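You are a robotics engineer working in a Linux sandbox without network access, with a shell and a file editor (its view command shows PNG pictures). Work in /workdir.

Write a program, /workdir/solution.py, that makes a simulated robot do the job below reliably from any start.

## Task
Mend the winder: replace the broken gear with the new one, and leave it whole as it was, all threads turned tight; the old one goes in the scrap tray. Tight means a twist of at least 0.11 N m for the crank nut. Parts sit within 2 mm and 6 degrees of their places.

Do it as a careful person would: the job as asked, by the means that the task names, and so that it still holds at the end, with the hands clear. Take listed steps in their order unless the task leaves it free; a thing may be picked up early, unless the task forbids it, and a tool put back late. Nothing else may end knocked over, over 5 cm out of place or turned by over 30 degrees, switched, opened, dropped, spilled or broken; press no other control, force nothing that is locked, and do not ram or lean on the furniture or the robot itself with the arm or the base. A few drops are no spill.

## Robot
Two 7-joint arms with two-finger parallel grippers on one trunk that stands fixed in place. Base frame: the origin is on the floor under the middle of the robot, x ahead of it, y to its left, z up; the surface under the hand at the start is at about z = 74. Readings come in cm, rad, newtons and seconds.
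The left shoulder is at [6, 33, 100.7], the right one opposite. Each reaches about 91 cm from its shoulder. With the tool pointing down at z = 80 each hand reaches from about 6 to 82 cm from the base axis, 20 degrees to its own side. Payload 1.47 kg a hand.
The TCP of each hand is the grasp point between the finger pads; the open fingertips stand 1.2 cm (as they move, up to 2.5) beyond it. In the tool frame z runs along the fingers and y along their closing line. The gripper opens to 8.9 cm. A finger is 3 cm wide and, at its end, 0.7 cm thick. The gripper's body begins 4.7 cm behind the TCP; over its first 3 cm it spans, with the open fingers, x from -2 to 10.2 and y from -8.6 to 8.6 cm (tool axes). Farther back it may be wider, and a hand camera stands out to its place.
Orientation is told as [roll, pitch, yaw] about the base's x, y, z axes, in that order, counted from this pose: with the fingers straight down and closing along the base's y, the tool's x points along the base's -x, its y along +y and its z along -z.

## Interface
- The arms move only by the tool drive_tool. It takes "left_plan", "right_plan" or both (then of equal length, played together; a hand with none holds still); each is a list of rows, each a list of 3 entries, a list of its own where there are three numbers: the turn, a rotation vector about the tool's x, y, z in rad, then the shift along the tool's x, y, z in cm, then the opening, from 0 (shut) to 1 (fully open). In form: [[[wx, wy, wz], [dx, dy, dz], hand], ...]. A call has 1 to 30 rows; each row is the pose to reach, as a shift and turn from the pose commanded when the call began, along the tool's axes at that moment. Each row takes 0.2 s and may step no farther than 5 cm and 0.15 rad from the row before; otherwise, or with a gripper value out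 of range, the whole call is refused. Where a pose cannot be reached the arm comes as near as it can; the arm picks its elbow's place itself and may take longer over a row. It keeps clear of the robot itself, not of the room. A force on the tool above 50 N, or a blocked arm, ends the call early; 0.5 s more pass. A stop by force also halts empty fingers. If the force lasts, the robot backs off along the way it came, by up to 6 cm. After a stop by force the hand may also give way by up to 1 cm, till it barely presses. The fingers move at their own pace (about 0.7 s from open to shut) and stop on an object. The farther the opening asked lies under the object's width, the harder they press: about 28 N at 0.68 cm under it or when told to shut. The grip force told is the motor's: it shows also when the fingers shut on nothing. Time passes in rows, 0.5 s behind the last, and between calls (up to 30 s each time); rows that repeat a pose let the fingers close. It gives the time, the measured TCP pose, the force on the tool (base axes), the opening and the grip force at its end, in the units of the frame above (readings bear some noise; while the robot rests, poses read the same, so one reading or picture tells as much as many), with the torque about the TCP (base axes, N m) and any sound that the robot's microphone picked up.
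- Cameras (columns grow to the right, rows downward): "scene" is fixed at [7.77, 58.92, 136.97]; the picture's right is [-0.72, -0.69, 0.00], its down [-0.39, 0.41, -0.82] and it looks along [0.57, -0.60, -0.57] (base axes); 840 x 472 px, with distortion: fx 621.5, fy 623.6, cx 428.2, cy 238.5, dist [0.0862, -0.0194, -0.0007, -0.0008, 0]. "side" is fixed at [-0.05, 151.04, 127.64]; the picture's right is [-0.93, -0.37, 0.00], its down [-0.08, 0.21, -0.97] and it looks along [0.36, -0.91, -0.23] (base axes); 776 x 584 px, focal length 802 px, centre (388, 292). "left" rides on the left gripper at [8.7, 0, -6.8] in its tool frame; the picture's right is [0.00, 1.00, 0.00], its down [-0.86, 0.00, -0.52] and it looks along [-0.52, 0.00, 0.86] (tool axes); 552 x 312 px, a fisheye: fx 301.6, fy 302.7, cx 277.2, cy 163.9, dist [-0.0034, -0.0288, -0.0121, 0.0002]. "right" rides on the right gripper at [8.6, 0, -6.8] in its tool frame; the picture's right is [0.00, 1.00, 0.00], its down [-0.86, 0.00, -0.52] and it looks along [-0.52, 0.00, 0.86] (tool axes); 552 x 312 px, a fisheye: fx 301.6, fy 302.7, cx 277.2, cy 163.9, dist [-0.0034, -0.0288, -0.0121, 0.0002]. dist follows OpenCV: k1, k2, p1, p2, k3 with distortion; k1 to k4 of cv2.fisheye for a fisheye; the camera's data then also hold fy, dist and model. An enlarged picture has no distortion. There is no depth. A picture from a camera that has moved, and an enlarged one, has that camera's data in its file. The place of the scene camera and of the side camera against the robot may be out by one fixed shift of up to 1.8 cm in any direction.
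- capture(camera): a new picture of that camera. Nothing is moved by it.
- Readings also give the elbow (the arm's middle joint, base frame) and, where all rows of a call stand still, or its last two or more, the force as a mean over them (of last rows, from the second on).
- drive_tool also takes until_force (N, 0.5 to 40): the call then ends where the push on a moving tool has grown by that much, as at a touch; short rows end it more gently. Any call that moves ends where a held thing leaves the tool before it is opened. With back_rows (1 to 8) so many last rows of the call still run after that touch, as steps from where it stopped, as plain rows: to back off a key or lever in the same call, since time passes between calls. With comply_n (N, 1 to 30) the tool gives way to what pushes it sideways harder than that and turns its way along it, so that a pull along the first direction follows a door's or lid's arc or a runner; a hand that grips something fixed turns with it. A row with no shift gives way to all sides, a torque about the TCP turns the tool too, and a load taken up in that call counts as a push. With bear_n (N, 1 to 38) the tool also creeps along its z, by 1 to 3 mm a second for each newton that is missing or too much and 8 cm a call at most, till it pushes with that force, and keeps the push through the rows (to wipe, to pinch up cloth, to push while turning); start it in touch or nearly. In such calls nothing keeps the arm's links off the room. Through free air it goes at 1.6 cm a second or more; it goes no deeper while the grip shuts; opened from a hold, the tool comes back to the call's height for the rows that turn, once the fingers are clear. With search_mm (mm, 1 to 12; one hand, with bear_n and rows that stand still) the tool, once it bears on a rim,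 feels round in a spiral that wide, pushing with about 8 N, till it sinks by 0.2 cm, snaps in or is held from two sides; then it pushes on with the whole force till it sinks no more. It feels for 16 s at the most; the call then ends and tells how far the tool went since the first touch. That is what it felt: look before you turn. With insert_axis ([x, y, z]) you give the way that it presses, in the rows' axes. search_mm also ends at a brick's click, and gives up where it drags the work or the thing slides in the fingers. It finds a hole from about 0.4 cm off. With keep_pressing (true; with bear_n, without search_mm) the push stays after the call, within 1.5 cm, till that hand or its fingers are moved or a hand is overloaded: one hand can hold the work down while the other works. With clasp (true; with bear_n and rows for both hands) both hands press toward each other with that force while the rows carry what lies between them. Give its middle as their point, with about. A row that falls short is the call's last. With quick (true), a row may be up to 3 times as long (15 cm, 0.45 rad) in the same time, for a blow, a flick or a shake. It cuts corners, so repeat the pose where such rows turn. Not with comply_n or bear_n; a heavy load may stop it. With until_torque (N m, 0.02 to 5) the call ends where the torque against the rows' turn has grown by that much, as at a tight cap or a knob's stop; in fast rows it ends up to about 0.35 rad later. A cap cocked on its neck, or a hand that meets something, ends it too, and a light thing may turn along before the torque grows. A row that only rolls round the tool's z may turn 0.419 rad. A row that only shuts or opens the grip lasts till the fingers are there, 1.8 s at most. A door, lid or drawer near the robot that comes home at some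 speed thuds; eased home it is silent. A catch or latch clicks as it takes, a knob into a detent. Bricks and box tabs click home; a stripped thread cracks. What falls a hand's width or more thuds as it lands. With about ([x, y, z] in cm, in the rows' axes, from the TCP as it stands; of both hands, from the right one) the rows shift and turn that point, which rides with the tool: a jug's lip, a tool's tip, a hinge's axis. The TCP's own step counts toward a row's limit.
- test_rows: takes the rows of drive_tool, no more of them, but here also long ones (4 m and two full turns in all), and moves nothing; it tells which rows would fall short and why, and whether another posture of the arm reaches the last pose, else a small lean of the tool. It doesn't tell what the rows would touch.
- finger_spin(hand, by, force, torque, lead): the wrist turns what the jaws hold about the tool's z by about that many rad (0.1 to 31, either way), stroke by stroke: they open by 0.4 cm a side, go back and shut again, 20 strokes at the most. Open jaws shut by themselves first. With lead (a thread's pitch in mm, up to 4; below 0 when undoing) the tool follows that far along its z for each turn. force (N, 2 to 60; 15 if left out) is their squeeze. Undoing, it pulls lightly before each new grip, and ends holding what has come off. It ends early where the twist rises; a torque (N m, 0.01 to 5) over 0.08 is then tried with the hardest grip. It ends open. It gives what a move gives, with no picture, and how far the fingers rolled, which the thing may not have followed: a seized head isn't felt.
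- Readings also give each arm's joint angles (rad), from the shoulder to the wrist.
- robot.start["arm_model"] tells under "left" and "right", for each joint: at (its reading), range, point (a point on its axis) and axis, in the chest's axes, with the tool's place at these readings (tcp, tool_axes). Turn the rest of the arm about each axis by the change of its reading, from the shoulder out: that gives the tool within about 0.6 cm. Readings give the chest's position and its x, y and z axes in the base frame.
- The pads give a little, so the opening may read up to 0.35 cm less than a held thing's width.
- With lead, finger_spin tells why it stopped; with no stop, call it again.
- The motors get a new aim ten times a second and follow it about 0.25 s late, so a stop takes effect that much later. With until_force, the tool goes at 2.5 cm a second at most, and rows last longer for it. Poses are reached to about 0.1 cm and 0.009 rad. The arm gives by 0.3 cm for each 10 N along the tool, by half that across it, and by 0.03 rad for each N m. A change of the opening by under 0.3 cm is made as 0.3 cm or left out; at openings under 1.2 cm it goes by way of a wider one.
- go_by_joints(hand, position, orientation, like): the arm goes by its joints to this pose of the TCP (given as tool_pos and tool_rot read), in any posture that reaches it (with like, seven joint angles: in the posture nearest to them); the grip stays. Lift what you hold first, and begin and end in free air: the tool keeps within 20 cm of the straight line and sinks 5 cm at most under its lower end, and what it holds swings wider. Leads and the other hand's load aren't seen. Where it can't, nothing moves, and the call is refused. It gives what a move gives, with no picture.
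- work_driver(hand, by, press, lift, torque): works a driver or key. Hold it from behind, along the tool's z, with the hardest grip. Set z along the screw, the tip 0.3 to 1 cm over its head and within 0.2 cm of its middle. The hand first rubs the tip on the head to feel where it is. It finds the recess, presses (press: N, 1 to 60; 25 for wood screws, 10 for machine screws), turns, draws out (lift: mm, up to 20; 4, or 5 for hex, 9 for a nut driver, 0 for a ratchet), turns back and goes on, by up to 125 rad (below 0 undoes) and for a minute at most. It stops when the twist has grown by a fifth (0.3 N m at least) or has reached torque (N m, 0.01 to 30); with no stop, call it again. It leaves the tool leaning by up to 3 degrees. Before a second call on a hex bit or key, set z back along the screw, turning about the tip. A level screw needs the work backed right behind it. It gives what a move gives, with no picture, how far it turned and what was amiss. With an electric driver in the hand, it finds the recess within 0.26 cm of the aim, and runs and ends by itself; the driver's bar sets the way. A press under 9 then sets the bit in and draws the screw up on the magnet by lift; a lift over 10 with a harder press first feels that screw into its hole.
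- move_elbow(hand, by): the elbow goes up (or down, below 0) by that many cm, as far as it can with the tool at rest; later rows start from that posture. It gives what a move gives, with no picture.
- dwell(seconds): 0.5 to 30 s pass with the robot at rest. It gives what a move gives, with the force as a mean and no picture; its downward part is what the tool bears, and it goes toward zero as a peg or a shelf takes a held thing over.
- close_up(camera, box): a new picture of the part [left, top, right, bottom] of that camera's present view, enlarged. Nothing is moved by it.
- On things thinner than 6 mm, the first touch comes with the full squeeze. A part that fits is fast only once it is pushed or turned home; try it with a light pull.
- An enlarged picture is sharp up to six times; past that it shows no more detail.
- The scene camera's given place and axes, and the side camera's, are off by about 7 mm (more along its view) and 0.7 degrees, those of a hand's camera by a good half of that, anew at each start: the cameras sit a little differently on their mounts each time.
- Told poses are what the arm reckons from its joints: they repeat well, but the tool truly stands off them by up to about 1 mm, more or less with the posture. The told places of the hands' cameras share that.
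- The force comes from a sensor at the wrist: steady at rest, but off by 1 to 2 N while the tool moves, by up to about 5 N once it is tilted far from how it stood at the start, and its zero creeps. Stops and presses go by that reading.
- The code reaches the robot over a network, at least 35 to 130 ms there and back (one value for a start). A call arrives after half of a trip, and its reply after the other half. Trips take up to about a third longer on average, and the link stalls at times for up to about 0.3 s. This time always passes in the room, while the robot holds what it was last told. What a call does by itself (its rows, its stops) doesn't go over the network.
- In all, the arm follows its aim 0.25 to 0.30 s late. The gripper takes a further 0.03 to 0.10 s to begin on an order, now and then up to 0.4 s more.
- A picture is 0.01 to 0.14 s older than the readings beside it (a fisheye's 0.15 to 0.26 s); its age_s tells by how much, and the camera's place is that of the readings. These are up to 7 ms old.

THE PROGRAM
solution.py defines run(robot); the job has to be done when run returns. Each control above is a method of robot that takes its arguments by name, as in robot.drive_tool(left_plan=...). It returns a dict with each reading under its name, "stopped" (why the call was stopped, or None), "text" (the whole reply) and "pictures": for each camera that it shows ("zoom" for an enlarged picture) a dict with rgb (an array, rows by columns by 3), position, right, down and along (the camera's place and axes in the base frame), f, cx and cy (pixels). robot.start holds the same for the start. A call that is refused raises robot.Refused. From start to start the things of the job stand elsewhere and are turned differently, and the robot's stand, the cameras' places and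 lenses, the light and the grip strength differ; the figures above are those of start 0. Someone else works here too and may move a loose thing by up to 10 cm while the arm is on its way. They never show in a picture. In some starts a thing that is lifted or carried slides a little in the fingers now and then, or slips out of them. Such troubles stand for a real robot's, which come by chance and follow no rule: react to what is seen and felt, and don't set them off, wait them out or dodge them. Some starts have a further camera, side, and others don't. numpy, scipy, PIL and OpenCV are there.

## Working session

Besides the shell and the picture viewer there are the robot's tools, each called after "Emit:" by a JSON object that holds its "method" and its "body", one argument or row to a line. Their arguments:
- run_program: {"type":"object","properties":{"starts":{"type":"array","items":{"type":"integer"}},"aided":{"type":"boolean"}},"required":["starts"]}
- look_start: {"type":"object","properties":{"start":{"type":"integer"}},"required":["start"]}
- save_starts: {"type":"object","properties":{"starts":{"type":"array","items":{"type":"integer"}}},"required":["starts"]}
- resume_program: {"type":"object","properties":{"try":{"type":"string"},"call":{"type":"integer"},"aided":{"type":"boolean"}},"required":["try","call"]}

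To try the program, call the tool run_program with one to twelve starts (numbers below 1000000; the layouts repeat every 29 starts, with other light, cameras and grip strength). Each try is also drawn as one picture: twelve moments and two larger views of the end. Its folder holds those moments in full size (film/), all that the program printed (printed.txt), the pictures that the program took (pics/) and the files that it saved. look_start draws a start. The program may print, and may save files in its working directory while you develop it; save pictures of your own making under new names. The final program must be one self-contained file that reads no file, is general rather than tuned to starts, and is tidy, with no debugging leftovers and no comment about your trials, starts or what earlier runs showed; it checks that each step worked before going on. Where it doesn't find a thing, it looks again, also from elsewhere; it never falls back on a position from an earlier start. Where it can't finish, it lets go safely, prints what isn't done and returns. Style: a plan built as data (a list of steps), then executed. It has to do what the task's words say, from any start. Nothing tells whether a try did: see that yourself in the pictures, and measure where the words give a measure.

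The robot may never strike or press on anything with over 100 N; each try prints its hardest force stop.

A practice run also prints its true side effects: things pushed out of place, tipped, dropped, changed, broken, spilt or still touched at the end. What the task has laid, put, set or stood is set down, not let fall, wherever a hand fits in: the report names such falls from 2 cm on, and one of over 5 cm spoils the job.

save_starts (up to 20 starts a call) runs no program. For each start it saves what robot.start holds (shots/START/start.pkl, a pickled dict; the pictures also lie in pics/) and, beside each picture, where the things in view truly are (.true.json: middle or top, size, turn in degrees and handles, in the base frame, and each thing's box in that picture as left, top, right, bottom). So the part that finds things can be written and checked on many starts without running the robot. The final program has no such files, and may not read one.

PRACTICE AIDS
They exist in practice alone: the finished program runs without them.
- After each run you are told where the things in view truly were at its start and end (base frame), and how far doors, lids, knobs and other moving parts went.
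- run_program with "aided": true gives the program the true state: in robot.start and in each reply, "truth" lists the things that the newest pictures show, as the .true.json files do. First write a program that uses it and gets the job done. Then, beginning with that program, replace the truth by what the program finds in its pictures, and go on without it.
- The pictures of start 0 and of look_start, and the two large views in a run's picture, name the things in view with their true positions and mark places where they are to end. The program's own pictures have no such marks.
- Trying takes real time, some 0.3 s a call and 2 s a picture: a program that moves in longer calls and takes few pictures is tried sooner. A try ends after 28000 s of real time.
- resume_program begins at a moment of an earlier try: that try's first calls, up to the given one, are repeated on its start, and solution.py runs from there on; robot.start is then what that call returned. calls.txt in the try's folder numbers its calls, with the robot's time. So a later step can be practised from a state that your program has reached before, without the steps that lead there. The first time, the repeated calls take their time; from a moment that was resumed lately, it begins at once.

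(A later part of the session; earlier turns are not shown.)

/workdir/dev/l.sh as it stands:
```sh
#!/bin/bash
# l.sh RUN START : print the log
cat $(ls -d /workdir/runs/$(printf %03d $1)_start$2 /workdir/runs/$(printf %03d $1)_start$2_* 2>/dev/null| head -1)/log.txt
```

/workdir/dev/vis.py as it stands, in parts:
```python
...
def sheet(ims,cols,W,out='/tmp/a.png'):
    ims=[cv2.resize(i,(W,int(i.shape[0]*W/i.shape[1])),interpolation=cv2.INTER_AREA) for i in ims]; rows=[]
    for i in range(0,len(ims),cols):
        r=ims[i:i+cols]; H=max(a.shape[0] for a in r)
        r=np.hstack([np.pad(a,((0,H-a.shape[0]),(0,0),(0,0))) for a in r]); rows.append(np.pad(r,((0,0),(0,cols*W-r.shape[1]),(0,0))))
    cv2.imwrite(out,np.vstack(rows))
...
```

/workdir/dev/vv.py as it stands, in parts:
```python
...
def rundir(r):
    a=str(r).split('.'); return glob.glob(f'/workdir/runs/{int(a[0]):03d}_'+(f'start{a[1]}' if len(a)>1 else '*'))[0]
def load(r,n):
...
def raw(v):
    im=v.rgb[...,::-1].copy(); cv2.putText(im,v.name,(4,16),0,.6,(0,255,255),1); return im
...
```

Emit:
{"method": "run_program", "body": {
  "starts": [184,185,186,187,188,189,190,191,192,193,194,195],
  "aided": true
}}

```text
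start 184: the program ran to its end; ended at 1284 s after 412 calls; force stops 0; side effects: none; picture: runs/056_start184/film.png
truly, at the start (base frame, cm): winder base middle [62.4, 21.6, 80.1], turned -102.0 degrees; new gear middle [72.0, -24.9, 76.2], turned 159.0 degrees; gear guard middle [62.1, 20.5, 78.8], turned -102.0 degrees; winder crank middle [61.0, 15.0, 80.7], turned -102.0 degrees; winding cone middle [63.3, 26.2, 83.3], turned -102.0 degrees; crank nut middle [61.3, 16.8, 80.9], turned -102.0 degrees; broken gear middle [61.3, 16.8, 78.3], turned -102.0 degrees; scrap tray top [60.4, -3.8, 75.2], turned 88.0 degrees; scrap tray middle [60.4, -3.8, 75.8], turned -2.0 degrees; winder parts board middle [63.0, 9.6, 74.4], turned -89.0 degrees
truly, at the end (base frame, cm): winder base middle [62.3, 21.5, 80.1], turned -102.0 degrees; new gear middle [61.3, 16.8, 78.3], turned 167.0 degrees; gear guard middle [62.1, 20.4, 78.8], turned -102.0 degrees; winder crank middle [60.9, 15.0, 80.7], turned -103.0 degrees; winding cone middle [63.4, 26.1, 83.3], turned 65.0 degrees; crank nut middle [61.3, 16.7, 80.9], turned 41.0 degrees; broken gear middle [60.4, -3.8, 76.8], turned -102.0 degrees; scrap tray top [60.4, -3.8, 75.2], turned 88.0 degrees; lavender soap middle [62.0, 65.0, 75.0], turned -95.0 degrees; folded jumper middle [45.4, 80.5, 78.3], turned -89.0 degrees; cedar ring middle [63.0, 73.0, 74.8], turned 90.0 degrees; folded jumper middle [46.0, 81.3, 75.8], turned -91.0 degrees; woollens tray middle [43.5, 83.5, 75.1], turned -90.0 degrees
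forced cone; the cone slipped out of the left hand; looking again
the left arm fell short; looking again
forced nut; the nut slipped out of the left hand; looking again
forced nut; the nut slipped out of the left hand; looking again
calls 412 pictures 101 t 1284 real 2315

start 185: the program ran to its end; ended at 1391 s after 430 calls; force stops 0; side effects: none; picture: runs/056_start185/film.png
truly, at the start (base frame, cm): winder base middle [58.4, 21.8, 80.1], turned -70.0 degrees; new gear middle [65.3, -18.9, 76.4], turned 59.0 degrees; gear guard middle [58.8, 20.7, 78.8], turned -70.0 degrees; winder crank middle [60.7, 15.4, 80.7], turned -70.0 degrees; winding cone middle [56.8, 26.2, 83.3], turned -70.0 degrees; crank nut middle [60.1, 17.1, 80.9], turned -70.0 degrees; broken gear middle [60.1, 17.1, 78.3], turned -70.0 degrees; scrap tray top [51.9, 0.9, 75.2], turned 162.0 degrees; scrap tray middle [51.9, 0.9, 75.8], turned 72.0 degrees; winder parts board middle [58.5, 12.4, 74.4], turned -86.0 degrees; winder leaflet middle [85.1, 5.7, 87.3], turned -91.0 degrees
truly, at the end (base frame, cm): winder base middle [58.2, 21.8, 80.1], turned -70.0 degrees; new gear middle [60.0, 17.2, 78.3], turned 110.0 degrees; gear guard middle [58.6, 20.7, 78.8], turned -70.0 degrees; winder crank middle [60.6, 15.5, 80.7], turned -70.0 degrees; winding cone middle [56.6, 26.2, 83.3], turned -69.0 degrees; crank nut middle [60.0, 17.1, 80.9], turned 169.0 degrees; broken gear middle [52.0, 1.0, 76.8], turned -70.0 degrees; scrap tray top [51.9, 0.9, 75.2], turned 162.0 degrees; lavender soap middle [57.0, 65.0, 75.0], turned -95.0 degrees; cedar ring middle [58.0, 73.0, 74.8], turned 90.0 degrees; folded jumper middle [40.4, 80.5, 78.3], turned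 -89.0 degrees; folded jumper middle [41.0, 81.3, 75.8], turned -91.0 degrees; winder parts board middle [58.5, 12.4, 74.4], turned -86.0 degrees
forced nut; the nut slipped out of the left hand; looking again
no hand can stand the nut up; looking again
the fingers met something above the nut; looking again
no hand can stand the nut up; looking again
no hand can stand the nut up; looking again
the fingers did not close on the guard; looking again
forced guard; the guard slipped out of the left hand; looking again
forced guard; the guard slipped out of the left hand; looking again
calls 430 pictures 119 t 1390 real 2714

start 186: the program ran to its end; ended at 1044 s after 311 calls; force stops 0; side effects: none; picture: runs/056_start186/film.png
truly, at the start (base frame, cm): winder base middle [60.6, 9.2, 80.1], turned -119.0 degrees; new gear middle [66.0, -27.5, 76.4], turned -26.0 degrees; gear guard middle [60.0, 8.2, 78.8], turned -119.0 degrees; winder crank middle [57.3, 3.3, 80.7], turned -119.0 degrees; winding cone middle [62.8, 13.3, 83.3], turned -119.0 degrees; crank nut middle [58.2, 4.9, 80.9], turned -119.0 degrees; broken gear middle [58.2, 4.9, 78.3], turned -119.0 degrees; scrap tray top [51.3, -11.2, 75.2], turned 171.0 degrees; scrap tray middle [51.3, -11.2, 75.8], turned 81.0 degrees; winder parts board middle [57.8, 1.3, 74.4], turned -96.0 degrees
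truly, at the end (base frame, cm): winder base middle [60.5, 9.2, 80.1], turned -120.0 degrees; new gear middle [58.0, 4.9, 78.3], turned -30.0 degrees; gear guard middle [60.0, 8.2, 78.8], turned -120.0 degrees; winder crank middle [57.1, 3.3, 80.7], turned -120.0 degrees; winding cone middle [62.8, 13.2, 83.3], turned -120.0 degrees; crank nut middle [58.0, 4.9, 80.9], turned 91.0 degrees; broken gear middle [51.3, -11.2, 76.8], turned -120.0 degrees; scrap tray top [51.3, -11.2, 75.2], turned 171.0 degrees; lavender soap middle [57.0, 55.0, 75.0], turned -95.0 degrees; cedar ring middle [58.0, 63.0, 74.8], turned 90.0 degrees; folded jumper middle [40.4, 70.5, 78.3], turned -89.0 degrees; folded jumper middle [41.0, 71.3, 75.8], turned -91.0 degrees; woollens tray middle [38.5, 73.5, 75.1], turned -90.0 degrees; scrap tray middle [51.3, -11.2, 75.8], turned 81.0 degrees
forced new gear; the new gear slipped out of the right hand; looking again
forced guard; the guard slipped out of the left hand; looking again
forced nut; the nut slipped out of the left hand; looking again
the nut is not where it was; looking again
calls 311 pictures 72 t 1044 real 2222

start 187: the program ran to its end; ended at 684 s after 212 calls; force stops 0; side effects: none; picture: runs/056_start187/film.png
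truly, at the start (base frame, cm): winder base middle [67.2, 5.9, 80.1], turned -113.0 degrees; new gear middle [79.5, -29.4, 76.4], turned -99.0 degrees; gear guard middle [66.8, 4.9, 78.8], turned -113.0 degrees; winder crank middle [64.6, -0.3, 80.7], turned -113.0 degrees; winding cone middle [69.0, 10.2, 83.3], turned -113.0 degrees; crank nut middle [65.3, 1.4, 80.9], turned -113.0 degrees; broken gear middle [65.3, 1.4, 78.3], turned -113.0 degrees; scrap tray top [66.2, -16.0, 75.2], turned 155.0 degrees; scrap tray middle [66.2, -16.0, 75.8], turned 65.0 degrees; winder parts board middle [69.1, -4.9, 74.4], turned -85.0 degrees
truly, at the end (base frame, cm): winder base middle [67.2, 5.9, 80.1], turned -113.0 degrees; new gear middle [79.5, -29.4, 76.4], turned -99.0 degrees; idler gear middle [67.6, 6.9, 77.2], turned -113.0 degrees; spindle pinion middle [69.0, 10.2, 78.3], turned -113.0 degrees; gear guard middle [64.3, 25.1, 75.7], turned 5.0 degrees; winder crank middle [53.7, -12.2, 76.1], turned -113.0 degrees; winding cone middle [50.2, 3.5, 78.7], turned -113.0 degrees; crank nut middle [50.7, 19.7, 74.7], turned 158.0 degrees; broken gear middle [65.2, -0.9, 81.1], turned -131.0 degrees; scrap tray top [66.2, -16.0, 75.2], turned 155.0 degrees; folded jumper middle [50.4, 70.5, 78.3], turned -89.0 degrees; lavender soap middle [67.0, 55.0, 75.0], turned -95.0 degrees; folded jumper middle [51.0, 71.3, 75.8], turned -91.0 degrees; woollens tray middle [48.5, 73.5, 75.1], turned -90.0 degrees; cedar ring middle [68.0, 63.0, 74.8], turned 90.0 degrees; scrap tray middle [66.2, -16.0, 75.8], turned 65.0 degrees
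forced broken gear; the broken gear slipped out of the right hand; looking again
Stopped: the broken gear is nowhere to be seen. Not done: lay the broken gear in the scrap tray, see how the small wheels stand, put the new gear on, put the guard on, put the crank on, screw the crank nut tight, put the cone on, see that the crank points as it did.
calls 212 pictures 64 t 684 real 1344

start 188: the program ran to its end; ended at 1345 s after 349 calls; force stops 0; side effects: none; picture: runs/056_start188/film.png
truly, at the start (base frame, cm): winder base middle [62.6, 22.6, 80.1], turned -91.0 degrees; new gear middle [68.2, -4.4, 76.4], turned 9.0 degrees; gear guard middle [62.5, 21.5, 78.8], turned -91.0 degrees; winder crank middle [62.4, 15.9, 80.7], turned -91.0 degrees; winding cone middle [62.7, 27.3, 83.3], turned -91.0 degrees; crank nut middle [62.4, 17.7, 80.9], turned -91.0 degrees; broken gear middle [62.4, 17.7, 78.3], turned -91.0 degrees; scrap tray top [49.2, 1.0, 75.2], turned -74.0 degrees; scrap tray middle [49.2, 1.0, 75.8], turned -164.0 degrees; winder parts board middle [58.4, 13.1, 74.4], turned -92.0 degrees
truly, at the end (base frame, cm): winder base middle [62.5, 22.6, 80.1], turned -91.0 degrees; new gear middle [62.4, 17.7, 78.3], turned -1.0 degrees; idler gear middle [62.6, 23.7, 77.2], turned -91.0 degrees; spindle pinion middle [62.7, 27.2, 78.3], turned -91.0 degrees; gear guard middle [67.2, 40.3, 75.6], turned -31.0 degrees; winder crank middle [62.3, 4.6, 76.9], turned -92.0 degrees; winding cone middle [41.3, 23.7, 78.7], turned -91.0 degrees; crank nut middle [52.7, 13.2, 75.5], turned 101.0 degrees; broken gear middle [49.4, 0.9, 76.8], turned -92.0 degrees; scrap tray top [49.2, 0.9, 75.2], turned -74.0 degrees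; lavender soap middle [57.0, 70.0, 75.0], turned -95.0 degrees; winder parts board middle [58.4, 13.1, 74.4], turned -92.0 degrees; cedar ring middle [58.0, 78.0, 74.8], turned 90.0 degrees
forced new gear; the new gear slipped out of the left hand; looking again
forced new gear; the new gear slipped out of the left hand; looking again
forced guard; the guard slipped out of the left hand; looking again
the fingers did not close on the guard; looking again
the fingers did not close on the guard; looking again
the fingers did not close on the guard; looking again
the fingers did not close on the guard; looking again
the fingers did not close on the guard; looking again
the fingers did not close on the guard; looking again
the fingers did not close on the guard; looking again
the fingers did not close on the guard; looking again
the fingers did not close on the guard; looking again
the fingers did not close on the guard; looking again
the fingers did not close on the guard; looking again
Stopped: no attempt with the guard worked. Not done: put the guard on, put the crank on, screw the crank nut tight, put the cone on, see that the crank points as it did.
calls 349 pictures 82 t 1346 real 2624

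start 189: the program ran to its end; ended at 1221 s after 331 calls; force stops 0; side effects: none; picture: runs/056_start189/film.png
truly, at the start (base frame, cm): winder base middle [62.4, 7.7, 80.1], turned -101.0 degrees; new gear middle [73.1, -19.8, 76.4], turned 50.0 degrees; gear guard middle [62.1, 6.6, 78.8], turned -101.0 degrees; winder crank middle [61.1, 1.1, 80.7], turned -101.0 degrees; winding cone middle [63.3, 12.3, 83.3], turned -101.0 degrees; crank nut middle [61.4, 2.9, 80.9], turned -101.0 degrees; broken gear middle [61.4, 2.9, 78.3], turned -101.0 degrees; scrap tray top [59.0, -16.8, 75.2], turned 4.0 degrees; scrap tray middle [59.0, -16.8, 75.8], turned -86.0 degrees; winder parts board middle [63.0, 4.7, 74.4], turned -86.0 degrees
truly, at the end (base frame, cm): winder base middle [62.2, 7.7, 80.1], turned -102.0 degrees; new gear middle [61.2, 2.9, 78.3], turned 79.0 degrees; gear guard middle [62.0, 6.5, 78.8], turned -102.0 degrees; winder crank middle [60.9, 1.1, 80.7], turned -101.0 degrees; winding cone middle [63.2, 12.3, 83.3], turned -20.0 degrees; crank nut middle [61.2, 2.9, 80.9], turned 37.0 degrees; broken gear middle [59.1, -16.8, 76.8], turned -101.0 degrees; scrap tray top [59.0, -16.8, 75.2], turned 4.0 degrees; lavender soap middle [62.0, 60.0, 75.0], turned -95.0 degrees; folded jumper middle [45.4, 75.5, 78.3], turned -89.0 degrees; cedar ring middle [63.0, 68.0, 74.8], turned 90.0 degrees; folded jumper middle [46.0, 76.3, 75.8], turned -91.0 degrees; scrap tray middle [59.0, -16.8, 75.8], turned -86.0 degrees; woollens tray middle [43.5, 78.5, 75.1], turned -90.0 degrees
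forced cone; the cone slipped out of the left hand; looking again
forced cone; the cone slipped out of the left hand; looking again
forced cone; the cone slipped out of the left hand; looking again
the crank is not where it was; looking again
calls 331 pictures 75 t 1221 real 2425

start 190: the program ran to its end; ended at 1024 s after 159 calls; force stops 0; side effects: none; picture: runs/056_start190/film.png
truly, at the start (base frame, cm): winder base middle [60.3, 29.9, 80.1], turned -103.0 degrees; new gear middle [66.8, -10.8, 76.4], turned -20.0 degrees; gear guard middle [60.1, 28.8, 78.8], turned -103.0 degrees; winder crank middle [58.8, 23.4, 80.7], turned -103.0 degrees; winding cone middle [61.4, 34.5, 83.3], turned -103.0 degrees; crank nut middle [59.2, 25.1, 80.9], turned -103.0 degrees; broken gear middle [59.2, 25.1, 78.3], turned -103.0 degrees; scrap tray top [49.7, 8.4, 75.2], turned 155.0 degrees; scrap tray middle [49.7, 8.4, 75.8], turned 65.0 degrees; winder parts board middle [58.0, 17.2, 74.4], turned -93.0 degrees; lavender soap middle [57.0, 70.0, 75.0], turned -95.0 degrees; cedar ring middle [58.0, 78.0, 74.8], turned 90.0 degrees; folded jumper middle [40.4, 85.5, 78.3], turned -89.0 degrees
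truly, at the end (base frame, cm): winder base middle [60.3, 30.0, 80.1], turned -103.0 degrees; new gear middle [66.8, -10.8, 76.4], turned -20.0 degrees; spindle pinion middle [61.4, 34.5, 78.3], turned -103.0 degrees; gear guard middle [60.1, 28.9, 78.8], turned -103.0 degrees; winder crank middle [53.0, 21.3, 75.9], turned -81.0 degrees; winding cone middle [54.8, 45.5, 79.5], turned -103.0 degrees; crank nut middle [49.7, 29.8, 75.5], turned -151.0 degrees; broken gear middle [59.2, 25.2, 78.3], turned -103.0 degrees; scrap tray top [49.7, 8.4, 75.2], turned 155.0 degrees; lavender soap middle [57.0, 70.0, 75.0], turned -95.0 degrees; winder parts board middle [58.0, 17.2, 74.4], turned -93.0 degrees; cedar ring middle [58.0, 78.0, 74.8], turned 90.0 degrees; scrap tray middle [49.7, 8.4, 75.8], turned 65.0 degrees
forced crank; the crank slipped out of the left hand; looking again
no hand can stand the crank up; looking again
the crank is not where it was; looking again
no hand can stand the crank up; looking again
no hand can stand the crank up; looking again
no hand can stand the crank up; looking again
no hand can stand the crank up; looking again
no hand can stand the crank up; looking again
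no hand can stand the crank up; looking again
no hand can stand the crank up; looking again
no hand can stand the crank up; looking again
no hand can stand the crank up; looking again
Stopped: no attempt with the crank worked. Not done: take the crank off, take the guard off, lay the broken gear in the scrap tray, see how the small wheels stand, put the new gear on, put the guard on, put the crank on, screw the crank nut tight, put the cone on, see that the crank points as it did.
calls 159 pictures 52 t 1024 real 2569

start 191: the program ran to its end; ended at 1221 s after 368 calls; force stops 0; side effects: none; picture: runs/056_start191/film.png
truly, at the start (base frame, cm): winder base middle [69.6, 15.2, 80.1], turned -73.0 degrees; new gear middle [77.5, -22.9, 76.4], turned 14.0 degrees; spindle pinion middle [68.3, 19.7, 78.3], turned -73.0 degrees; gear guard middle [69.9, 14.1, 78.8], turned -73.0 degrees; winder crank middle [71.5, 8.8, 80.7], turned -73.0 degrees; winding cone middle [68.3, 19.7, 83.3], turned -73.0 degrees; crank nut middle [71.0, 10.5, 80.9], turned -73.0 degrees; broken gear middle [71.0, 10.5, 78.3], turned -73.0 degrees; scrap tray top [62.1, -13.5, 75.2], turned -4.0 degrees; scrap tray middle [62.1, -13.5, 75.8], turned -94.0 degrees; winder parts board middle [69.0, 7.2, 74.4], turned -94.0 degrees
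truly, at the end (base frame, cm): winder base middle [69.6, 15.2, 80.1], turned -73.0 degrees; new gear middle [71.0, 10.5, 78.3], turned 17.0 degrees; spindle pinion middle [68.2, 19.7, 78.3], turned -73.0 degrees; gear guard middle [69.9, 14.2, 78.8], turned -73.0 degrees; winder crank middle [71.5, 8.8, 80.7], turned -73.0 degrees; winding cone middle [68.2, 19.7, 83.3], turned -73.0 degrees; crank nut middle [71.0, 10.5, 80.9], turned 7.0 degrees; broken gear middle [62.1, -13.5, 76.8], turned -74.0 degrees; scrap tray top [62.1, -13.5, 75.2], turned -4.0 degrees; lavender soap middle [67.0, 65.0, 75.0], turned -95.0 degrees; folded jumper middle [50.4, 80.5, 78.3], turned -89.0 degrees; scrap tray middle [62.1, -13.5, 75.8], turned -94.0 degrees; folded jumper middle [51.0, 81.3, 75.8], turned -91.0 degrees; cedar ring middle [68.0, 73.0, 74.8], turned 90.0 degrees
forced crank; the crank slipped out of the left hand; looking again
the guard slipped out of the left hand; looking again
forced new gear; the new gear slipped out of the right hand; looking again
the nut is not where it was; looking again
calls 368 pictures 81 t 1221 real 2367

start 192: the program ran to its end; ended at 1112 s after 272 calls; force stops 0; side effects: none; picture: runs/056_start192/film.png
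truly, at the start (base frame, cm): winder base middle [60.2, 15.7, 80.1], turned -101.0 degrees; new gear middle [67.3, -15.5, 76.4], turned 10.0 degrees; gear guard middle [60.0, 14.5, 78.8], turned -101.0 degrees; winder crank middle [58.9, 9.0, 80.7], turned -101.0 degrees; winding cone middle [61.2, 20.2, 83.3], turned -101.0 degrees; crank nut middle [59.3, 10.8, 80.9], turned -101.0 degrees; broken gear middle [59.3, 10.8, 78.3], turned -101.0 degrees; scrap tray top [49.9, -6.4, 75.2], turned -135.0 degrees; scrap tray middle [49.9, -6.4, 75.8], turned 135.0 degrees; winder parts board middle [57.6, 7.3, 74.4], turned -94.0 degrees
truly, at the end (base frame, cm): winder base middle [60.2, 15.7, 80.1], turned -102.0 degrees; new gear middle [59.2, 10.9, 78.3], turned -12.0 degrees; gear guard middle [59.9, 14.6, 78.8], turned -102.0 degrees; winder crank middle [58.8, 9.1, 80.7], turned -102.0 degrees; winding cone middle [61.2, 20.3, 83.3], turned -101.0 degrees; crank nut middle [59.1, 10.8, 80.9], turned -10.0 degrees; broken gear middle [49.9, -6.5, 76.8], turned -102.0 degrees; scrap tray top [49.9, -6.4, 75.2], turned -135.0 degrees; lavender soap middle [57.0, 60.0, 75.0], turned -95.0 degrees; cedar ring middle [58.0, 68.0, 74.8], turned 90.0 degrees; folded jumper middle [40.4, 75.5, 78.3], turned -89.0 degrees; folded jumper middle [41.0, 76.3, 75.8], turned -91.0 degrees; woollens tray middle [38.5, 78.5, 75.1], turned -90.0 degrees
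forced broken gear; the broken gear slipped out of the left hand; looking again
calls 272 pictures 60 t 1112 real 2326

start 193: the program ran to its end; ended at 1145 s after 324 calls; force stops 0; side effects: none; picture: runs/056_start193/film.png
truly, at the start (base frame, cm): winder base middle [59.3, 9.1, 80.1], turned -65.0 degrees; new gear middle [65.4, -22.1, 76.4], turned -40.0 degrees; gear guard middle [59.8, 8.1, 78.8], turned -65.0 degrees; winder crank middle [62.1, 3.0, 80.7], turned -65.0 degrees; winding cone middle [57.3, 13.4, 83.3], turned -65.0 degrees; crank nut middle [61.3, 4.6, 80.9], turned -65.0 degrees; broken gear middle [61.3, 4.6, 78.3], turned -65.0 degrees; scrap tray top [51.6, -15.1, 75.2], turned -4.0 degrees; scrap tray middle [51.6, -15.1, 75.8], turned -94.0 degrees; winder parts board middle [58.4, 5.7, 74.4], turned -94.0 degrees
truly, at the end (base frame, cm): winder base middle [59.3, 9.1, 80.1], turned -66.0 degrees; new gear middle [61.3, 4.6, 78.3], turned -66.0 degrees; gear guard middle [59.8, 8.1, 78.8], turned -65.0 degrees; winder crank middle [62.0, 2.9, 80.7], turned -66.0 degrees; winding cone middle [57.4, 13.4, 83.3], turned 33.0 degrees; crank nut middle [61.3, 4.6, 80.9], turned 167.0 degrees; broken gear middle [51.6, -15.0, 76.8], turned -66.0 degrees; scrap tray top [51.6, -15.1, 75.2], turned -4.0 degrees; lavender soap middle [57.0, 65.0, 75.0], turned -95.0 degrees; scrap tray middle [51.6, -15.1, 75.8], turned -94.0 degrees; cedar ring middle [58.0, 73.0, 74.8], turned 90.0 degrees; folded jumper middle [40.4, 80.5, 78.3], turned -89.0 degrees; folded jumper middle [41.0, 81.3, 75.8], turned -91.0 degrees
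forced cone; the cone slipped out of the left hand; looking again
forced new gear; the new gear slipped out of the right hand; looking again
the new gear slipped out of the right hand; looking again
forced crank; the crank slipped out of the left hand; looking again
calls 324 pictures 72 t 1145 real 2367

start 194: the program ran to its end; ended at 1112 s after 336 calls; force stops 0; side effects: none; picture: runs/056_start194/film.png
truly, at the start (base frame, cm): winder base middle [64.9, 11.8, 80.1], turned -85.0 degrees; new gear middle [75.9, -13.4, 76.4], turned 77.0 degrees; gear guard middle [65.0, 10.7, 78.8], turned -85.0 degrees; winder crank middle [65.5, 5.1, 80.7], turned -85.0 degrees; winding cone middle [64.4, 16.5, 83.3], turned -85.0 degrees; crank nut middle [65.3, 6.9, 80.9], turned -85.0 degrees; broken gear middle [65.3, 6.9, 78.3], turned -85.0 degrees; scrap tray top [61.4, -8.7, 75.2], turned -80.0 degrees; scrap tray middle [61.4, -8.7, 75.8], turned -170.0 degrees; winder parts board middle [65.0, 14.3, 74.4], turned -91.0 degrees
truly, at the end (base frame, cm): winder base middle [64.9, 11.8, 80.1], turned -85.0 degrees; new gear middle [65.3, 6.9, 78.3], turned 95.0 degrees; gear guard middle [64.9, 10.6, 78.8], turned -85.0 degrees; winder crank middle [65.5, 5.1, 80.7], turned -85.0 degrees; winding cone middle [64.5, 16.4, 83.3], turned -84.0 degrees; crank nut middle [65.3, 6.9, 80.9], turned -79.0 degrees; broken gear middle [61.4, -8.7, 76.8], turned -85.0 degrees; scrap tray top [61.3, -8.7, 75.2], turned -80.0 degrees; lavender soap middle [62.0, 70.0, 75.0], turned -95.0 degrees; winder parts board middle [65.0, 14.3, 74.4], turned -91.0 degrees; cedar ring middle [63.0, 78.0, 74.8], turned 90.0 degrees
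the guard slipped out of the left hand; looking again
forced new gear; the new gear slipped out of the right hand; looking again
forced new gear; the new gear slipped out of the right hand; looking again
forced guard; the guard slipped out of the left hand; looking again
calls 336 pictures 75 t 1112 real 2339

start 195: the program ran to its end; ended at 1141 s after 326 calls; force stops 0; side effects: none; picture: runs/056_start195/film.png
truly, at the start (base frame, cm): winder base middle [63.0, 22.1, 80.1], turned -99.0 degrees; new gear middle [73.9, -17.6, 76.4], turned -13.0 degrees; gear guard middle [62.8, 21.0, 78.8], turned -99.0 degrees; winder crank middle [62.0, 15.4, 80.7], turned -99.0 degrees; winding cone middle [63.7, 26.7, 83.3], turned -99.0 degrees; crank nut middle [62.2, 17.2, 80.9], turned -99.0 degrees; broken gear middle [62.2, 17.2, 78.3], turned -99.0 degrees; scrap tray top [63.0, 0.3, 75.2], turned 86.0 degrees; scrap tray middle [63.0, 0.3, 75.8], turned -4.0 degrees; winder parts board middle [62.7, 12.6, 74.4], turned -90.0 degrees; lavender soap middle [62.0, 65.0, 75.0], turned -95.0 degrees
truly, at the end (base frame, cm): winder base middle [62.7, 22.0, 80.1], turned -100.0 degrees; new gear middle [61.8, 17.2, 78.3], turned -8.0 degrees; gear guard middle [62.5, 20.9, 78.8], turned -101.0 degrees; winder crank middle [61.6, 15.4, 80.7], turned -98.0 degrees; winding cone middle [63.5, 26.6, 83.3], turned -100.0 degrees; crank nut middle [61.8, 17.2, 80.9], turned -94.0 degrees; broken gear middle [63.0, 0.3, 76.8], turned -100.0 degrees; scrap tray top [63.0, 0.3, 75.2], turned 86.0 degrees; lavender soap middle [62.0, 65.0, 75.0], turned -95.0 degrees; folded jumper middle [45.4, 80.5, 78.3], turned -89.0 degrees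; cedar ring middle [63.0, 73.0, 74.8], turned 90.0 degrees; folded jumper middle [46.0, 81.3, 75.8], turned -91.0 degrees; winder parts board middle [62.7, 12.6, 74.4], turned -90.0 degrees
forced crank; the crank slipped out of the left hand; looking again
forced broken gear; the broken gear slipped out of the left hand; looking again
forced crank; the crank slipped out of the left hand; looking again
calls 326 pictures 71 t 1141 real 2283
```

```bash
cd /workdir; dev/l.sh 56 187 | grep -v "fit in" | grep -A22 "FORCED" | cut -c1-200; echo; dev/l.sh 56 188 | grep -v "fit in" | grep -A45 "FORCED DROP guard" | cut -c1-200
```

```text
[130   496]    FORCED DROP broken gear 1
[131   497]    . r drive 3  -> [65.58, -4.4, 86.62] [-0.002, 0.002, -1.974] F [0.8, 0.5, 0.4] T [-0.07, 0.12, 0.0] o 2.56 J [0.2, 0.8, 0.3, 1.2, -0.2, 1.2, -0.6]  
[131   497]    TROUBLE the broken gear slipped out of the right hand
[131   497]  recover broken gear
[132   498]   . r drive 1  -> [65.58, -4.43, 86.59] [-0.002, 0.0, -1.971] F [0.6, 0.6, 0.0] T [-0.08, 0.1, -0.01] o 3.16 J [0.2, 0.8, 0.3, 1.2, -0.2, 1.2, -0.6]  
[133   500]   . r drive 6  -> [65.63, -4.43, 92.61] [-0.002, 0.002, -1.971] F [0.6, 0.5, 0.2] T [-0.08, 0.09, 0.0] o 3.16 J [0.3, 0.8, 0.3, 1.1, -0.2, 1.3, -0.6]  
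[133   500]  review broken gear
[133   500]   locate broken gear
[133   500]    hunt broken gear
[134   502]     . r drive 9  -> [63.37, 1.09, 93.27] [0.0, 0.0, -1.185] F [0.6, 0.7, 0.3] T [-0.09, 0.08, 0.0] o 3.16 J [0.3, 0.8, 0.5, 1.0, -0.3, 1.4, -1.3]  
[135   504]     . r drive 1  -> [63.41, 0.98, 93.26] [0.0, 0.002, -1.185] F [0.5, 0.6, 0.4] T [-0.09, 0.06, 0.0] o 8.84 J [0.3, 0.8, 0.5, 1.0, -0.3, 1.4, -1.3]  
[136   504]     sight broken gear v[31] [65.58 -4.39 76.02] 2s 0.14 [65.20 -1.35 76.45] y-0.8 t1.4 | err [ 0.03 -0.47 -3.01] dyaw 40.2 tilt 60 next 0.14/t3 0.13/t9 0.13/t17 0.13/t16
[137   511]     . r drive 22  -> [68.39, -7.85, 93.3] [-0.002, -0.002, 2.564] F [0.5, 0.8, 0.3] T [-0.11, 0.07, 0.01] o 8.84 J [0.4, 0.8, 0.0, 1.0, -0.0, 1.4, 1.0]  
[138   513]     . r drive 5  -> [69.09, -9.14, 93.32] [0.0, 0.002, 2.218] F [0.6, 0.6, 0.4] T [-0.1, 0.08, 0.0] o 8.84 J [0.4, 0.8, -0.1, 1.0, 0.0, 1.4, 1.3]  
[139   513]     sight broken gear v[32] [65.58 -4.39 76.02] 3s 0.28 [63.58 2.79 77.70] y-2.4 t41.9 | err [-1.42  2.61 -2.18] dyaw 38.6 tilt 60 next 0.27/t55 0.24/t41 0.23/t55 0.20/t67 0.21
[140   517]     . r drive 4  -> [62.57, -10.3, 93.32] [0.0, 0.002, 2.218] F [0.7, 0.3, 0.6] T [-0.04, 0.09, 0.0] o 8.84 J [0.4, 0.5, 0.0, 1.5, -0.0, 1.2, 1.3]  
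[141   517]     sight broken gear v[33] [59.08 -5.57 76.02] 3s 0.29 [64.71 1.98 78.56] y-6.6 t40.1 | err [-0.45  1.83 -1.28] dyaw 34.4 tilt 60 next 0.29/t35 0.28/t59 0.28/t34 0.26/t31 0.25
[142   522]     . r drive 6  -> [75.76, -10.54, 92.96] [-0.284, 0.077, 2.208] F [1.3, 1.3, 0.6] T [-0.21, 0.19, -0.03] o 8.84 J [0.3, 0.8, -0.0, 1.1, 0.0, 0.9, 1.2]  
[143   522]     sight broken gear v[34] [77.   -3.87 76.02] 3s 0.27 [65.17 0.61 80.30] y-10.5 t55.9 | err [-0.18  0.16  0.12] dyaw 30.5 tilt 60 next 0.24/t47 0.23/t46 0.25/t51 0.22/t40 0.21
[144   528]     . r drive 9  -> [59.48, 6.9, 93.25] [0.002, 0.005, 1.956] F [0.5, 0.6, 0.6] T [-0.1, 0.08, 0.0] o 8.84 J [0.7, 0.8, -0.0, 1.0, 0.0, 1.3, 1.8]  
[145   528]     sight broken gear v[35] [57.38 12.35 76.02] 3s 0.17 [68.93 6.90 81.20] y-118.4 t45.1 | err [2.79 8.47 1.26] dyaw 12.6 tilt 60 next 0.16/t49 0.16/t46 0.14/t3 0.16/t36 0.16/
[146   535]     . r drive 13  -> [62.96, -29.02, 93.27] [0.001, -0.004, 1.957] F [0.4, 0.6, 0.6] T [-0.09, 0.06, 0.01] o 8.84 J [0.2, 0.4, -0.2, 1.7, 0.1, 1.1, 1.2]  
[147   535]     sight broken gear v[36] [ 60.78 -23.49  76.02] 0s nothing

[180   595]     FORCED DROP guard 8
[181   597]     . l drive 10  -> [62.77, 32.79, 89.32] [0.003, 0.004, -2.286] F [-0.2, -0.1, 0.1] T [0.02, -0.03, 0.01] o 2.24 J [0.2, 0.4, -0.2, 1.7, 0.1, 1.0, 0.8]  
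[181   597]     TROUBLE the guard slipped out of the left hand
[181   597]  recover guard
[182   598]   . l drive 1  -> [62.78, 32.78, 89.32] [0.003, 0.002, -2.285] F [-0.5, -0.1, 0.1] T [0.02, -0.07, 0.02] o 2.84 J [0.2, 0.4, -0.2, 1.7, 0.1, 1.0, 0.8]  
[183   600]   . l drive 6  -> [62.72, 32.8, 95.27] [0.003, 0.004, -2.285] F [-0.6, -0.3, 0.5] T [0.04, -0.08, 0.01] o 2.84 J [0.2, 0.3, -0.2, 1.7, 0.1, 1.2, 0.8]  
[183   600]  review guard
[183   600]   locate guard
[183   600]    hunt guard
[184   601]     . l drive 4  -> [67.36, 36.56, 93.21] [0.007, -0.005, -2.286] F [-0.6, -0.3, 0.5] T [0.04, -0.06, 0.01] o 2.84 J [0.1, 0.5, -0.2, 1.4, 0.1, 1.2, 0.7]  
[185   602]     . l drive 1  -> [67.37, 36.56, 93.21] [0.009, -0.004, -2.286] F [-0.4, 0.0, 0.5] T [-0.01, -0.05, 0.02] o 8.89 J [0.1, 0.5, -0.2, 1.4, 0.1, 1.2, 0.7]  
[186   602]     sight guard v[39] [63.54 32.14 76.01] 19s 0.65 [70.47 38.34 75.75] y-30.6 t5.2 | err [ 0.1  -0.08  1.4 ] dyaw 0.4 tilt 174 next 0.43/t10 0.39/t48 0.30/t9
[186   602]     examine guard
[187   623]      . l drive 5  -> [69.89, 43.38, 90.87] [0.003, 0.002, -2.288] F [-0.1, -0.4, 0.5] T [0.05, 0.0, 0.02] o 8.89 J [0.0, 0.7, -0.3, 1.3, 0.2, 1.2, 0.6]  
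[189   626]      . l drive 13  -> [64.99, 43.65, 90.85] [-0.002, 0.0, -0.979] F [-0.2, -0.3, 0.6] T [0.04, -0.01, 0.01] o 8.89 J [0.2, 0.5, -0.5, 1.5, 0.3, 1.1, 1.8]  
[190   626]      sight guard v[40, 41] [67.24 40.25 76.67] 39s 0.70 [70.50 38.36 75.79] y-30.9 t6.3 | err [ 0.15 -0.07  1.49] dyaw 0.1 tilt 174 next 0.60/t6 0.35/t62
[190   626]      fit guard v[40, 41] (False,) score 0.70 n853 free [70.50 38.36 75.79] y-30.9 t6.3 | err [ 0.15 -0.07  1.49] dyaw 0.1 tilt 174 0.4s
[190   626]   = guard [70.50 38.36 75.79] y-30.9 t6.3 seat [22.25 -2.07  0.11] | err [ 0.15 -0.07  1.49] dyaw 0.1 tilt 174
[190   626]  = guard [70.50 38.36 75.79] y-30.9 t6.3 seat [22.25 -2.07  0.11] | err [ 0.15 -0.07  1.49] dyaw 0.1 tilt 174
[190   626]  choose_grasp guard 
[190   626]  approach left guard 
[191   657]   . l drive 1  -> [65.0, 43.65, 90.84] [-0.002, 0.0, -0.979] F [-0.3, -0.2, 0.8] T [0.04, -0.03, 0.02] o 2.75 J [0.2, 0.5, -0.5, 1.5, 0.3, 1.1, 1.8]  
[192   660]   . l drive 13  -> [67.1, 40.27, 83.94] [-0.114, 0.01, -2.112] F [-0.4, -0.3, 0.6] T [0.04, -0.05, 0.0] o 2.75 J [0.1, 0.7, -0.3, 1.4, 0.1, 1.1, 0.9]  
[193   660]   fit guard v[42] (False,) score 0.70 n408 free [70.45 38.35 75.66] y-30.9 t6.1 | err [ 0.1  -0.06  1.36] dyaw 0.1 tilt 174 0.2s
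[194   662]   . l drive 1  -> [67.01, 40.32, 82.92] [-0.108, 0.01, -2.11] F [-0.3, 0.0, 0.5] T [0.0, -0.05, 0.02] o 2.75 J [0.1, 0.7, -0.3, 1.4, 0.1, 1.1, 0.8]  
[195   664]   . l drive 11 {'until_force': 5} -> [66.64, 40.58, 79.44] [-0.107, 0.011, -2.11] F [-0.2, -0.2, 0.3] T [0.03, -0.02, 0.01] o 2.75 J [0.1, 0.8, -0.3, 1.5, 0.2, 1.0, 0.8]  
[196   665]  . l drive 1  -> [66.64, 40.57, 79.44] [-0.107, 0.011, -2.11] F [-0.5, -0.2, 0.4] T [0.04, -0.07, 0.0] o 0.35 J [0.1, 0.8, -0.3, 1.5, 0.2, 1.0, 0.8]  
[196   665]  recover guard
[197   666]   . l drive 1  -> [66.64, 40.57, 79.44] [-0.108, 0.011, -2.11] F [-0.5, -0.1, 0.3] T [0.02, -0.07, 0.01] o 2.84 J [0.1, 0.8, -0.3, 1.5, 0.2, 1.0, 0.8]  
[198   668]   . l drive 6  -> [66.68, 40.65, 85.48] [-0.106, 0.01, -2.11] F [-0.1, -0.2, 0.6] T [0.04, -0.02, 0.01] o 2.84 J [0.1, 0.7, -0.3, 1.4, 0.1, 1.1, 0.8]  
[198   668]  review guard
[198   668]   locate guard
[198   668]    hunt guard
[199   670]     . l drive 6  -> [70.32, 45.33, 93.14] [0.002, -0.004, -2.108] F [-0.2, -0.2, 0.3] T [0.04, -0.02, 0.03] o 2.84 J [-0.0, 0.7, -0.3, 1.1, 0.2, 1.3, 0.7]  
[200   671]     . l drive 1  -> [70.32, 45.32, 93.15] [0.002, -0.004, -2.108] F [-0.1, -0.1, 0.6] T [0.02, -0.01, 0.02] o 8.89 J [-0.0, 0.7, -0.3, 1.1, 0.2, 1.3, 0.7]  
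[201   671]     sight guard v[43] [67.28 40.28 76.01] 16s 0.72 [70.48 38.28 75.72] y-30.9 t6.1 | err [ 0.13 -0.13  1.41] dyaw 0.1 tilt 174 next 0.46/t16 0.42/t8 0.38/t23 0.28/t19 0.22/
[201   671]     examine guard
[202   689]      . l drive 3  -> [69.31, 43.76, 90.85] [-0.002, 0.005, -2.106] F [-0.6, -0.3, 0.5] T [0.05, -0.07, 0.02] o 8.89 J [0.0, 0.7, -0.3, 1.3, 0.2, 1.2, 0.8]  
[204   692]      . l drive 13  -> [64.46, 43.13, 90.82] [0.002, 0.002, -0.798] F [-0.1, -0.3, 0.5] T [0.06, -0.02, 0.02] o 8.89 J [0.3, 0.5, -0.5, 1.6, 0.3, 1.1, 2.0]  
[205   692]      sight guard v[44, 45] [67.26 40.21 76.64] 29s 0.64 [70.51 38.38 75.73] y-30.7 t6.1 | err [ 0.15 -0.05  1.43] dyaw 0.3 tilt 174 next 0.32/t53 0.31/t53 0.28/t53 0.26/t53 0.21
[205   692]      fit guard v[44, 45] (False,) score 0.64 n854 free [70.51 38.38 75.73] y-30.7 t6.1 | err [ 0.15 -0.05  1.43] dyaw 0.3 tilt 174 0.3s
[205   692]   = guard [70.51 38.38 75.73] y-30.7 t6.1 seat [22.27 -2.13  0.11] | err [ 0.15 -0.05  1.43] dyaw 0.3 tilt 174
[205   692]  = guard [70.51 38.38 75.73] y-30.7 t6.1 seat [22.27 -2.13  0.11] | err [ 0.15 -0.05  1.43] dyaw 0.3 tilt 174
[205   692]  choose_grasp guard 
[205   692]  approach left guard 
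[206   723]   . l drive 1  -> [64.46, 43.13, 90.82] [0.002, 0.002, -0.799] F [-0.1, -0.1, 0.5] T [0.02, -0.01, 0.01] o 2.75 J [0.3, 0.5, -0.5, 1.6, 0.3, 1.1, 2.0]  
```

```bash
cd /workdir; dev/l.sh 56 190 | grep -v "fit in" | grep -A60 "FORCED" | grep -v "\. [lr] drive" | cut -c1-200
```

```text
[ 68   353]     FORCED DROP crank 0
[ 69   354]     TROUBLE the crank slipped out of the left hand
[ 69   354]  recover crank
[ 71   357]  review crank
[ 71   357]   locate crank
[ 71   357]    hunt crank
[ 74   360]     sight crank v[17] [55.11 22.96 76.  ] 19s 0.71 [50.97 19.74 80.73] y-25.9 t86.0 | err [ 0.3  -2.2   3.57] dyaw 55.1 tilt 92 next 0.65/t86 0.65/t88 0.62/t91 0.60/t90 0.58
[ 74   360]     examine crank
[ 78   383]      sight crank v[18, 19] [53.26 19.   79.4 ] 45s 0.49 [50.64 22.64 76.20] y-69.2 t92.8 | err [-0.01  0.03 -0.15] dyaw 11.8 tilt 92 next 0.37/t93 0.36/t93 0.35/t115 0.33/t65 0.3
[ 78   383]      fit crank v[18, 19] (False,) score 0.49 n732 free [50.64 22.64 76.20] y-69.2 t92.8 | err [-0.01  0.03 -0.15] dyaw 11.8 tilt 92 0.3s
[ 78   383]   = crank [50.64 22.64 76.20] y-69.2 t92.8 seat [ 8.91 -2.35  1.62] | err [-0.01  0.03 -0.15] dyaw 11.8 tilt 92
[ 78   383]  = crank [50.64 22.64 76.20] y-69.2 t92.8 seat [ 8.91 -2.35  1.62] | err [-0.01  0.03 -0.15] dyaw 11.8 tilt 92
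[ 78   383]  stand_up crank
[ 78   383]   TROUBLE no hand can stand the crank up
[ 78   383]  recover crank
[ 79   415]  review crank
[ 79   415]   locate crank
[ 79   415]    hunt crank
[ 81   417]     sight crank v[20] [52.95 21.09 76.  ] 19s 0.63 [50.36 21.41 76.02] y-98.8 t116.8 | err [-0.13 -0.87 -0.25] dyaw -17.8 tilt 92 next 0.60/t116 0.55/t96 0.53/t117 0.51/t117 0
[ 81   417]     examine crank
[ 85   441]      sight crank v[21, 22] [52.74 20.12 76.2 ] 43s 0.51 [51.81 19.47 75.21] y38.4 t62.7 | err [-2.51 -1.37  1.65] dyaw 119.4 tilt 92 next 0.45/t93 0.44/t93 0.43/t116 0.41/t118 0.
[ 85   441]      fit crank v[21, 22] (False,) score 0.51 n655 free [51.81 19.47 75.20] y38.3 t62.7 | err [-2.52 -1.36  1.64] dyaw 119.3 tilt 92 0.2s
[ 85   441]   = crank [51.81 19.47 75.20] y38.3 t62.7 seat [ 9.32 -3.35  1.09] | err [-2.52 -1.36  1.64] dyaw 119.3 tilt 92
[ 85   441]  = crank [51.81 19.47 75.20] y38.3 t62.7 seat [ 9.32 -3.35  1.09] | err [-2.52 -1.36  1.64] dyaw 119.3 tilt 92
[ 85   441]  stand_up crank
[ 85   441]   approach left crank 
[ 89   480]    fit crank v[23] (False,) score 0.20 n360 free [52.04 19.31 75.35] y38.0 t64.6 | err [-2.36 -1.47  1.73] dyaw 119.0 tilt 92 0.2s
[ 89   480]    TROUBLE the crank is not where it was
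[ 89   480]  recover crank
[ 90   482]  review crank
[ 90   482]   locate crank
[ 90   482]    hunt crank
[ 93   485]     sight crank v[24] [51.28 20.12 76.  ] 18s 0.69 [50.46 22.63 76.61] y-77.0 t91.2 | err [-0.21 -0.06  0.51] dyaw 4.0 tilt 92 next 0.55/t59 0.51/t121 0.56/t152 0.51/t59 0.
[ 93   485]     examine crank
[ 97   508]      sight crank v[25, 26] [52.76 21.03 76.59] 46s 0.47 [50.70 22.60 76.20] y-67.6 t93.0 | err [ 0.08  0.05 -0.16] dyaw 13.4 tilt 92 next 0.44/t86 0.43/t98 0.41/t93 0.40/t65 0.38
[ 97   508]      fit crank v[25, 26] (False,) score 0.47 n733 free [50.70 22.60 76.20] y-67.6 t93.0 | err [ 0.08  0.05 -0.16] dyaw 13.4 tilt 92 0.2s
[ 97   508]   = crank [50.70 22.60 76.20] y-67.6 t93.0 seat [ 8.87 -2.35  1.62] | err [ 0.08  0.05 -0.16] dyaw 13.4 tilt 92
[ 97   508]  = crank [50.70 22.60 76.20] y-67.6 t93.0 seat [ 8.87 -2.35  1.62] | err [ 0.08  0.05 -0.16] dyaw 13.4 tilt 92
[ 97   508]  stand_up crank
[ 97   508]   TROUBLE no hand can stand the crank up
[ 97   508]  recover crank
```

```bash
cd /workdir; python - <<'E'
import sys; sys.argv=['x']
exec(open('/workdir/dev/vv.py').read())
ims=[raw(load('56.187',n)) for n in (31,32,34)]+[raw(load('56.188',n)) for n in (39,41)]
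ims+=[raw(load('56.190',n)) for n in (17,24)]+[cv2.imread(f) for f in (rundir('56.190')+'/o019_crank.jpg',rundir('56.190')+'/o026_crank.jpg')]
sheet(ims,3,560)
E
```

```text
(no output)
```

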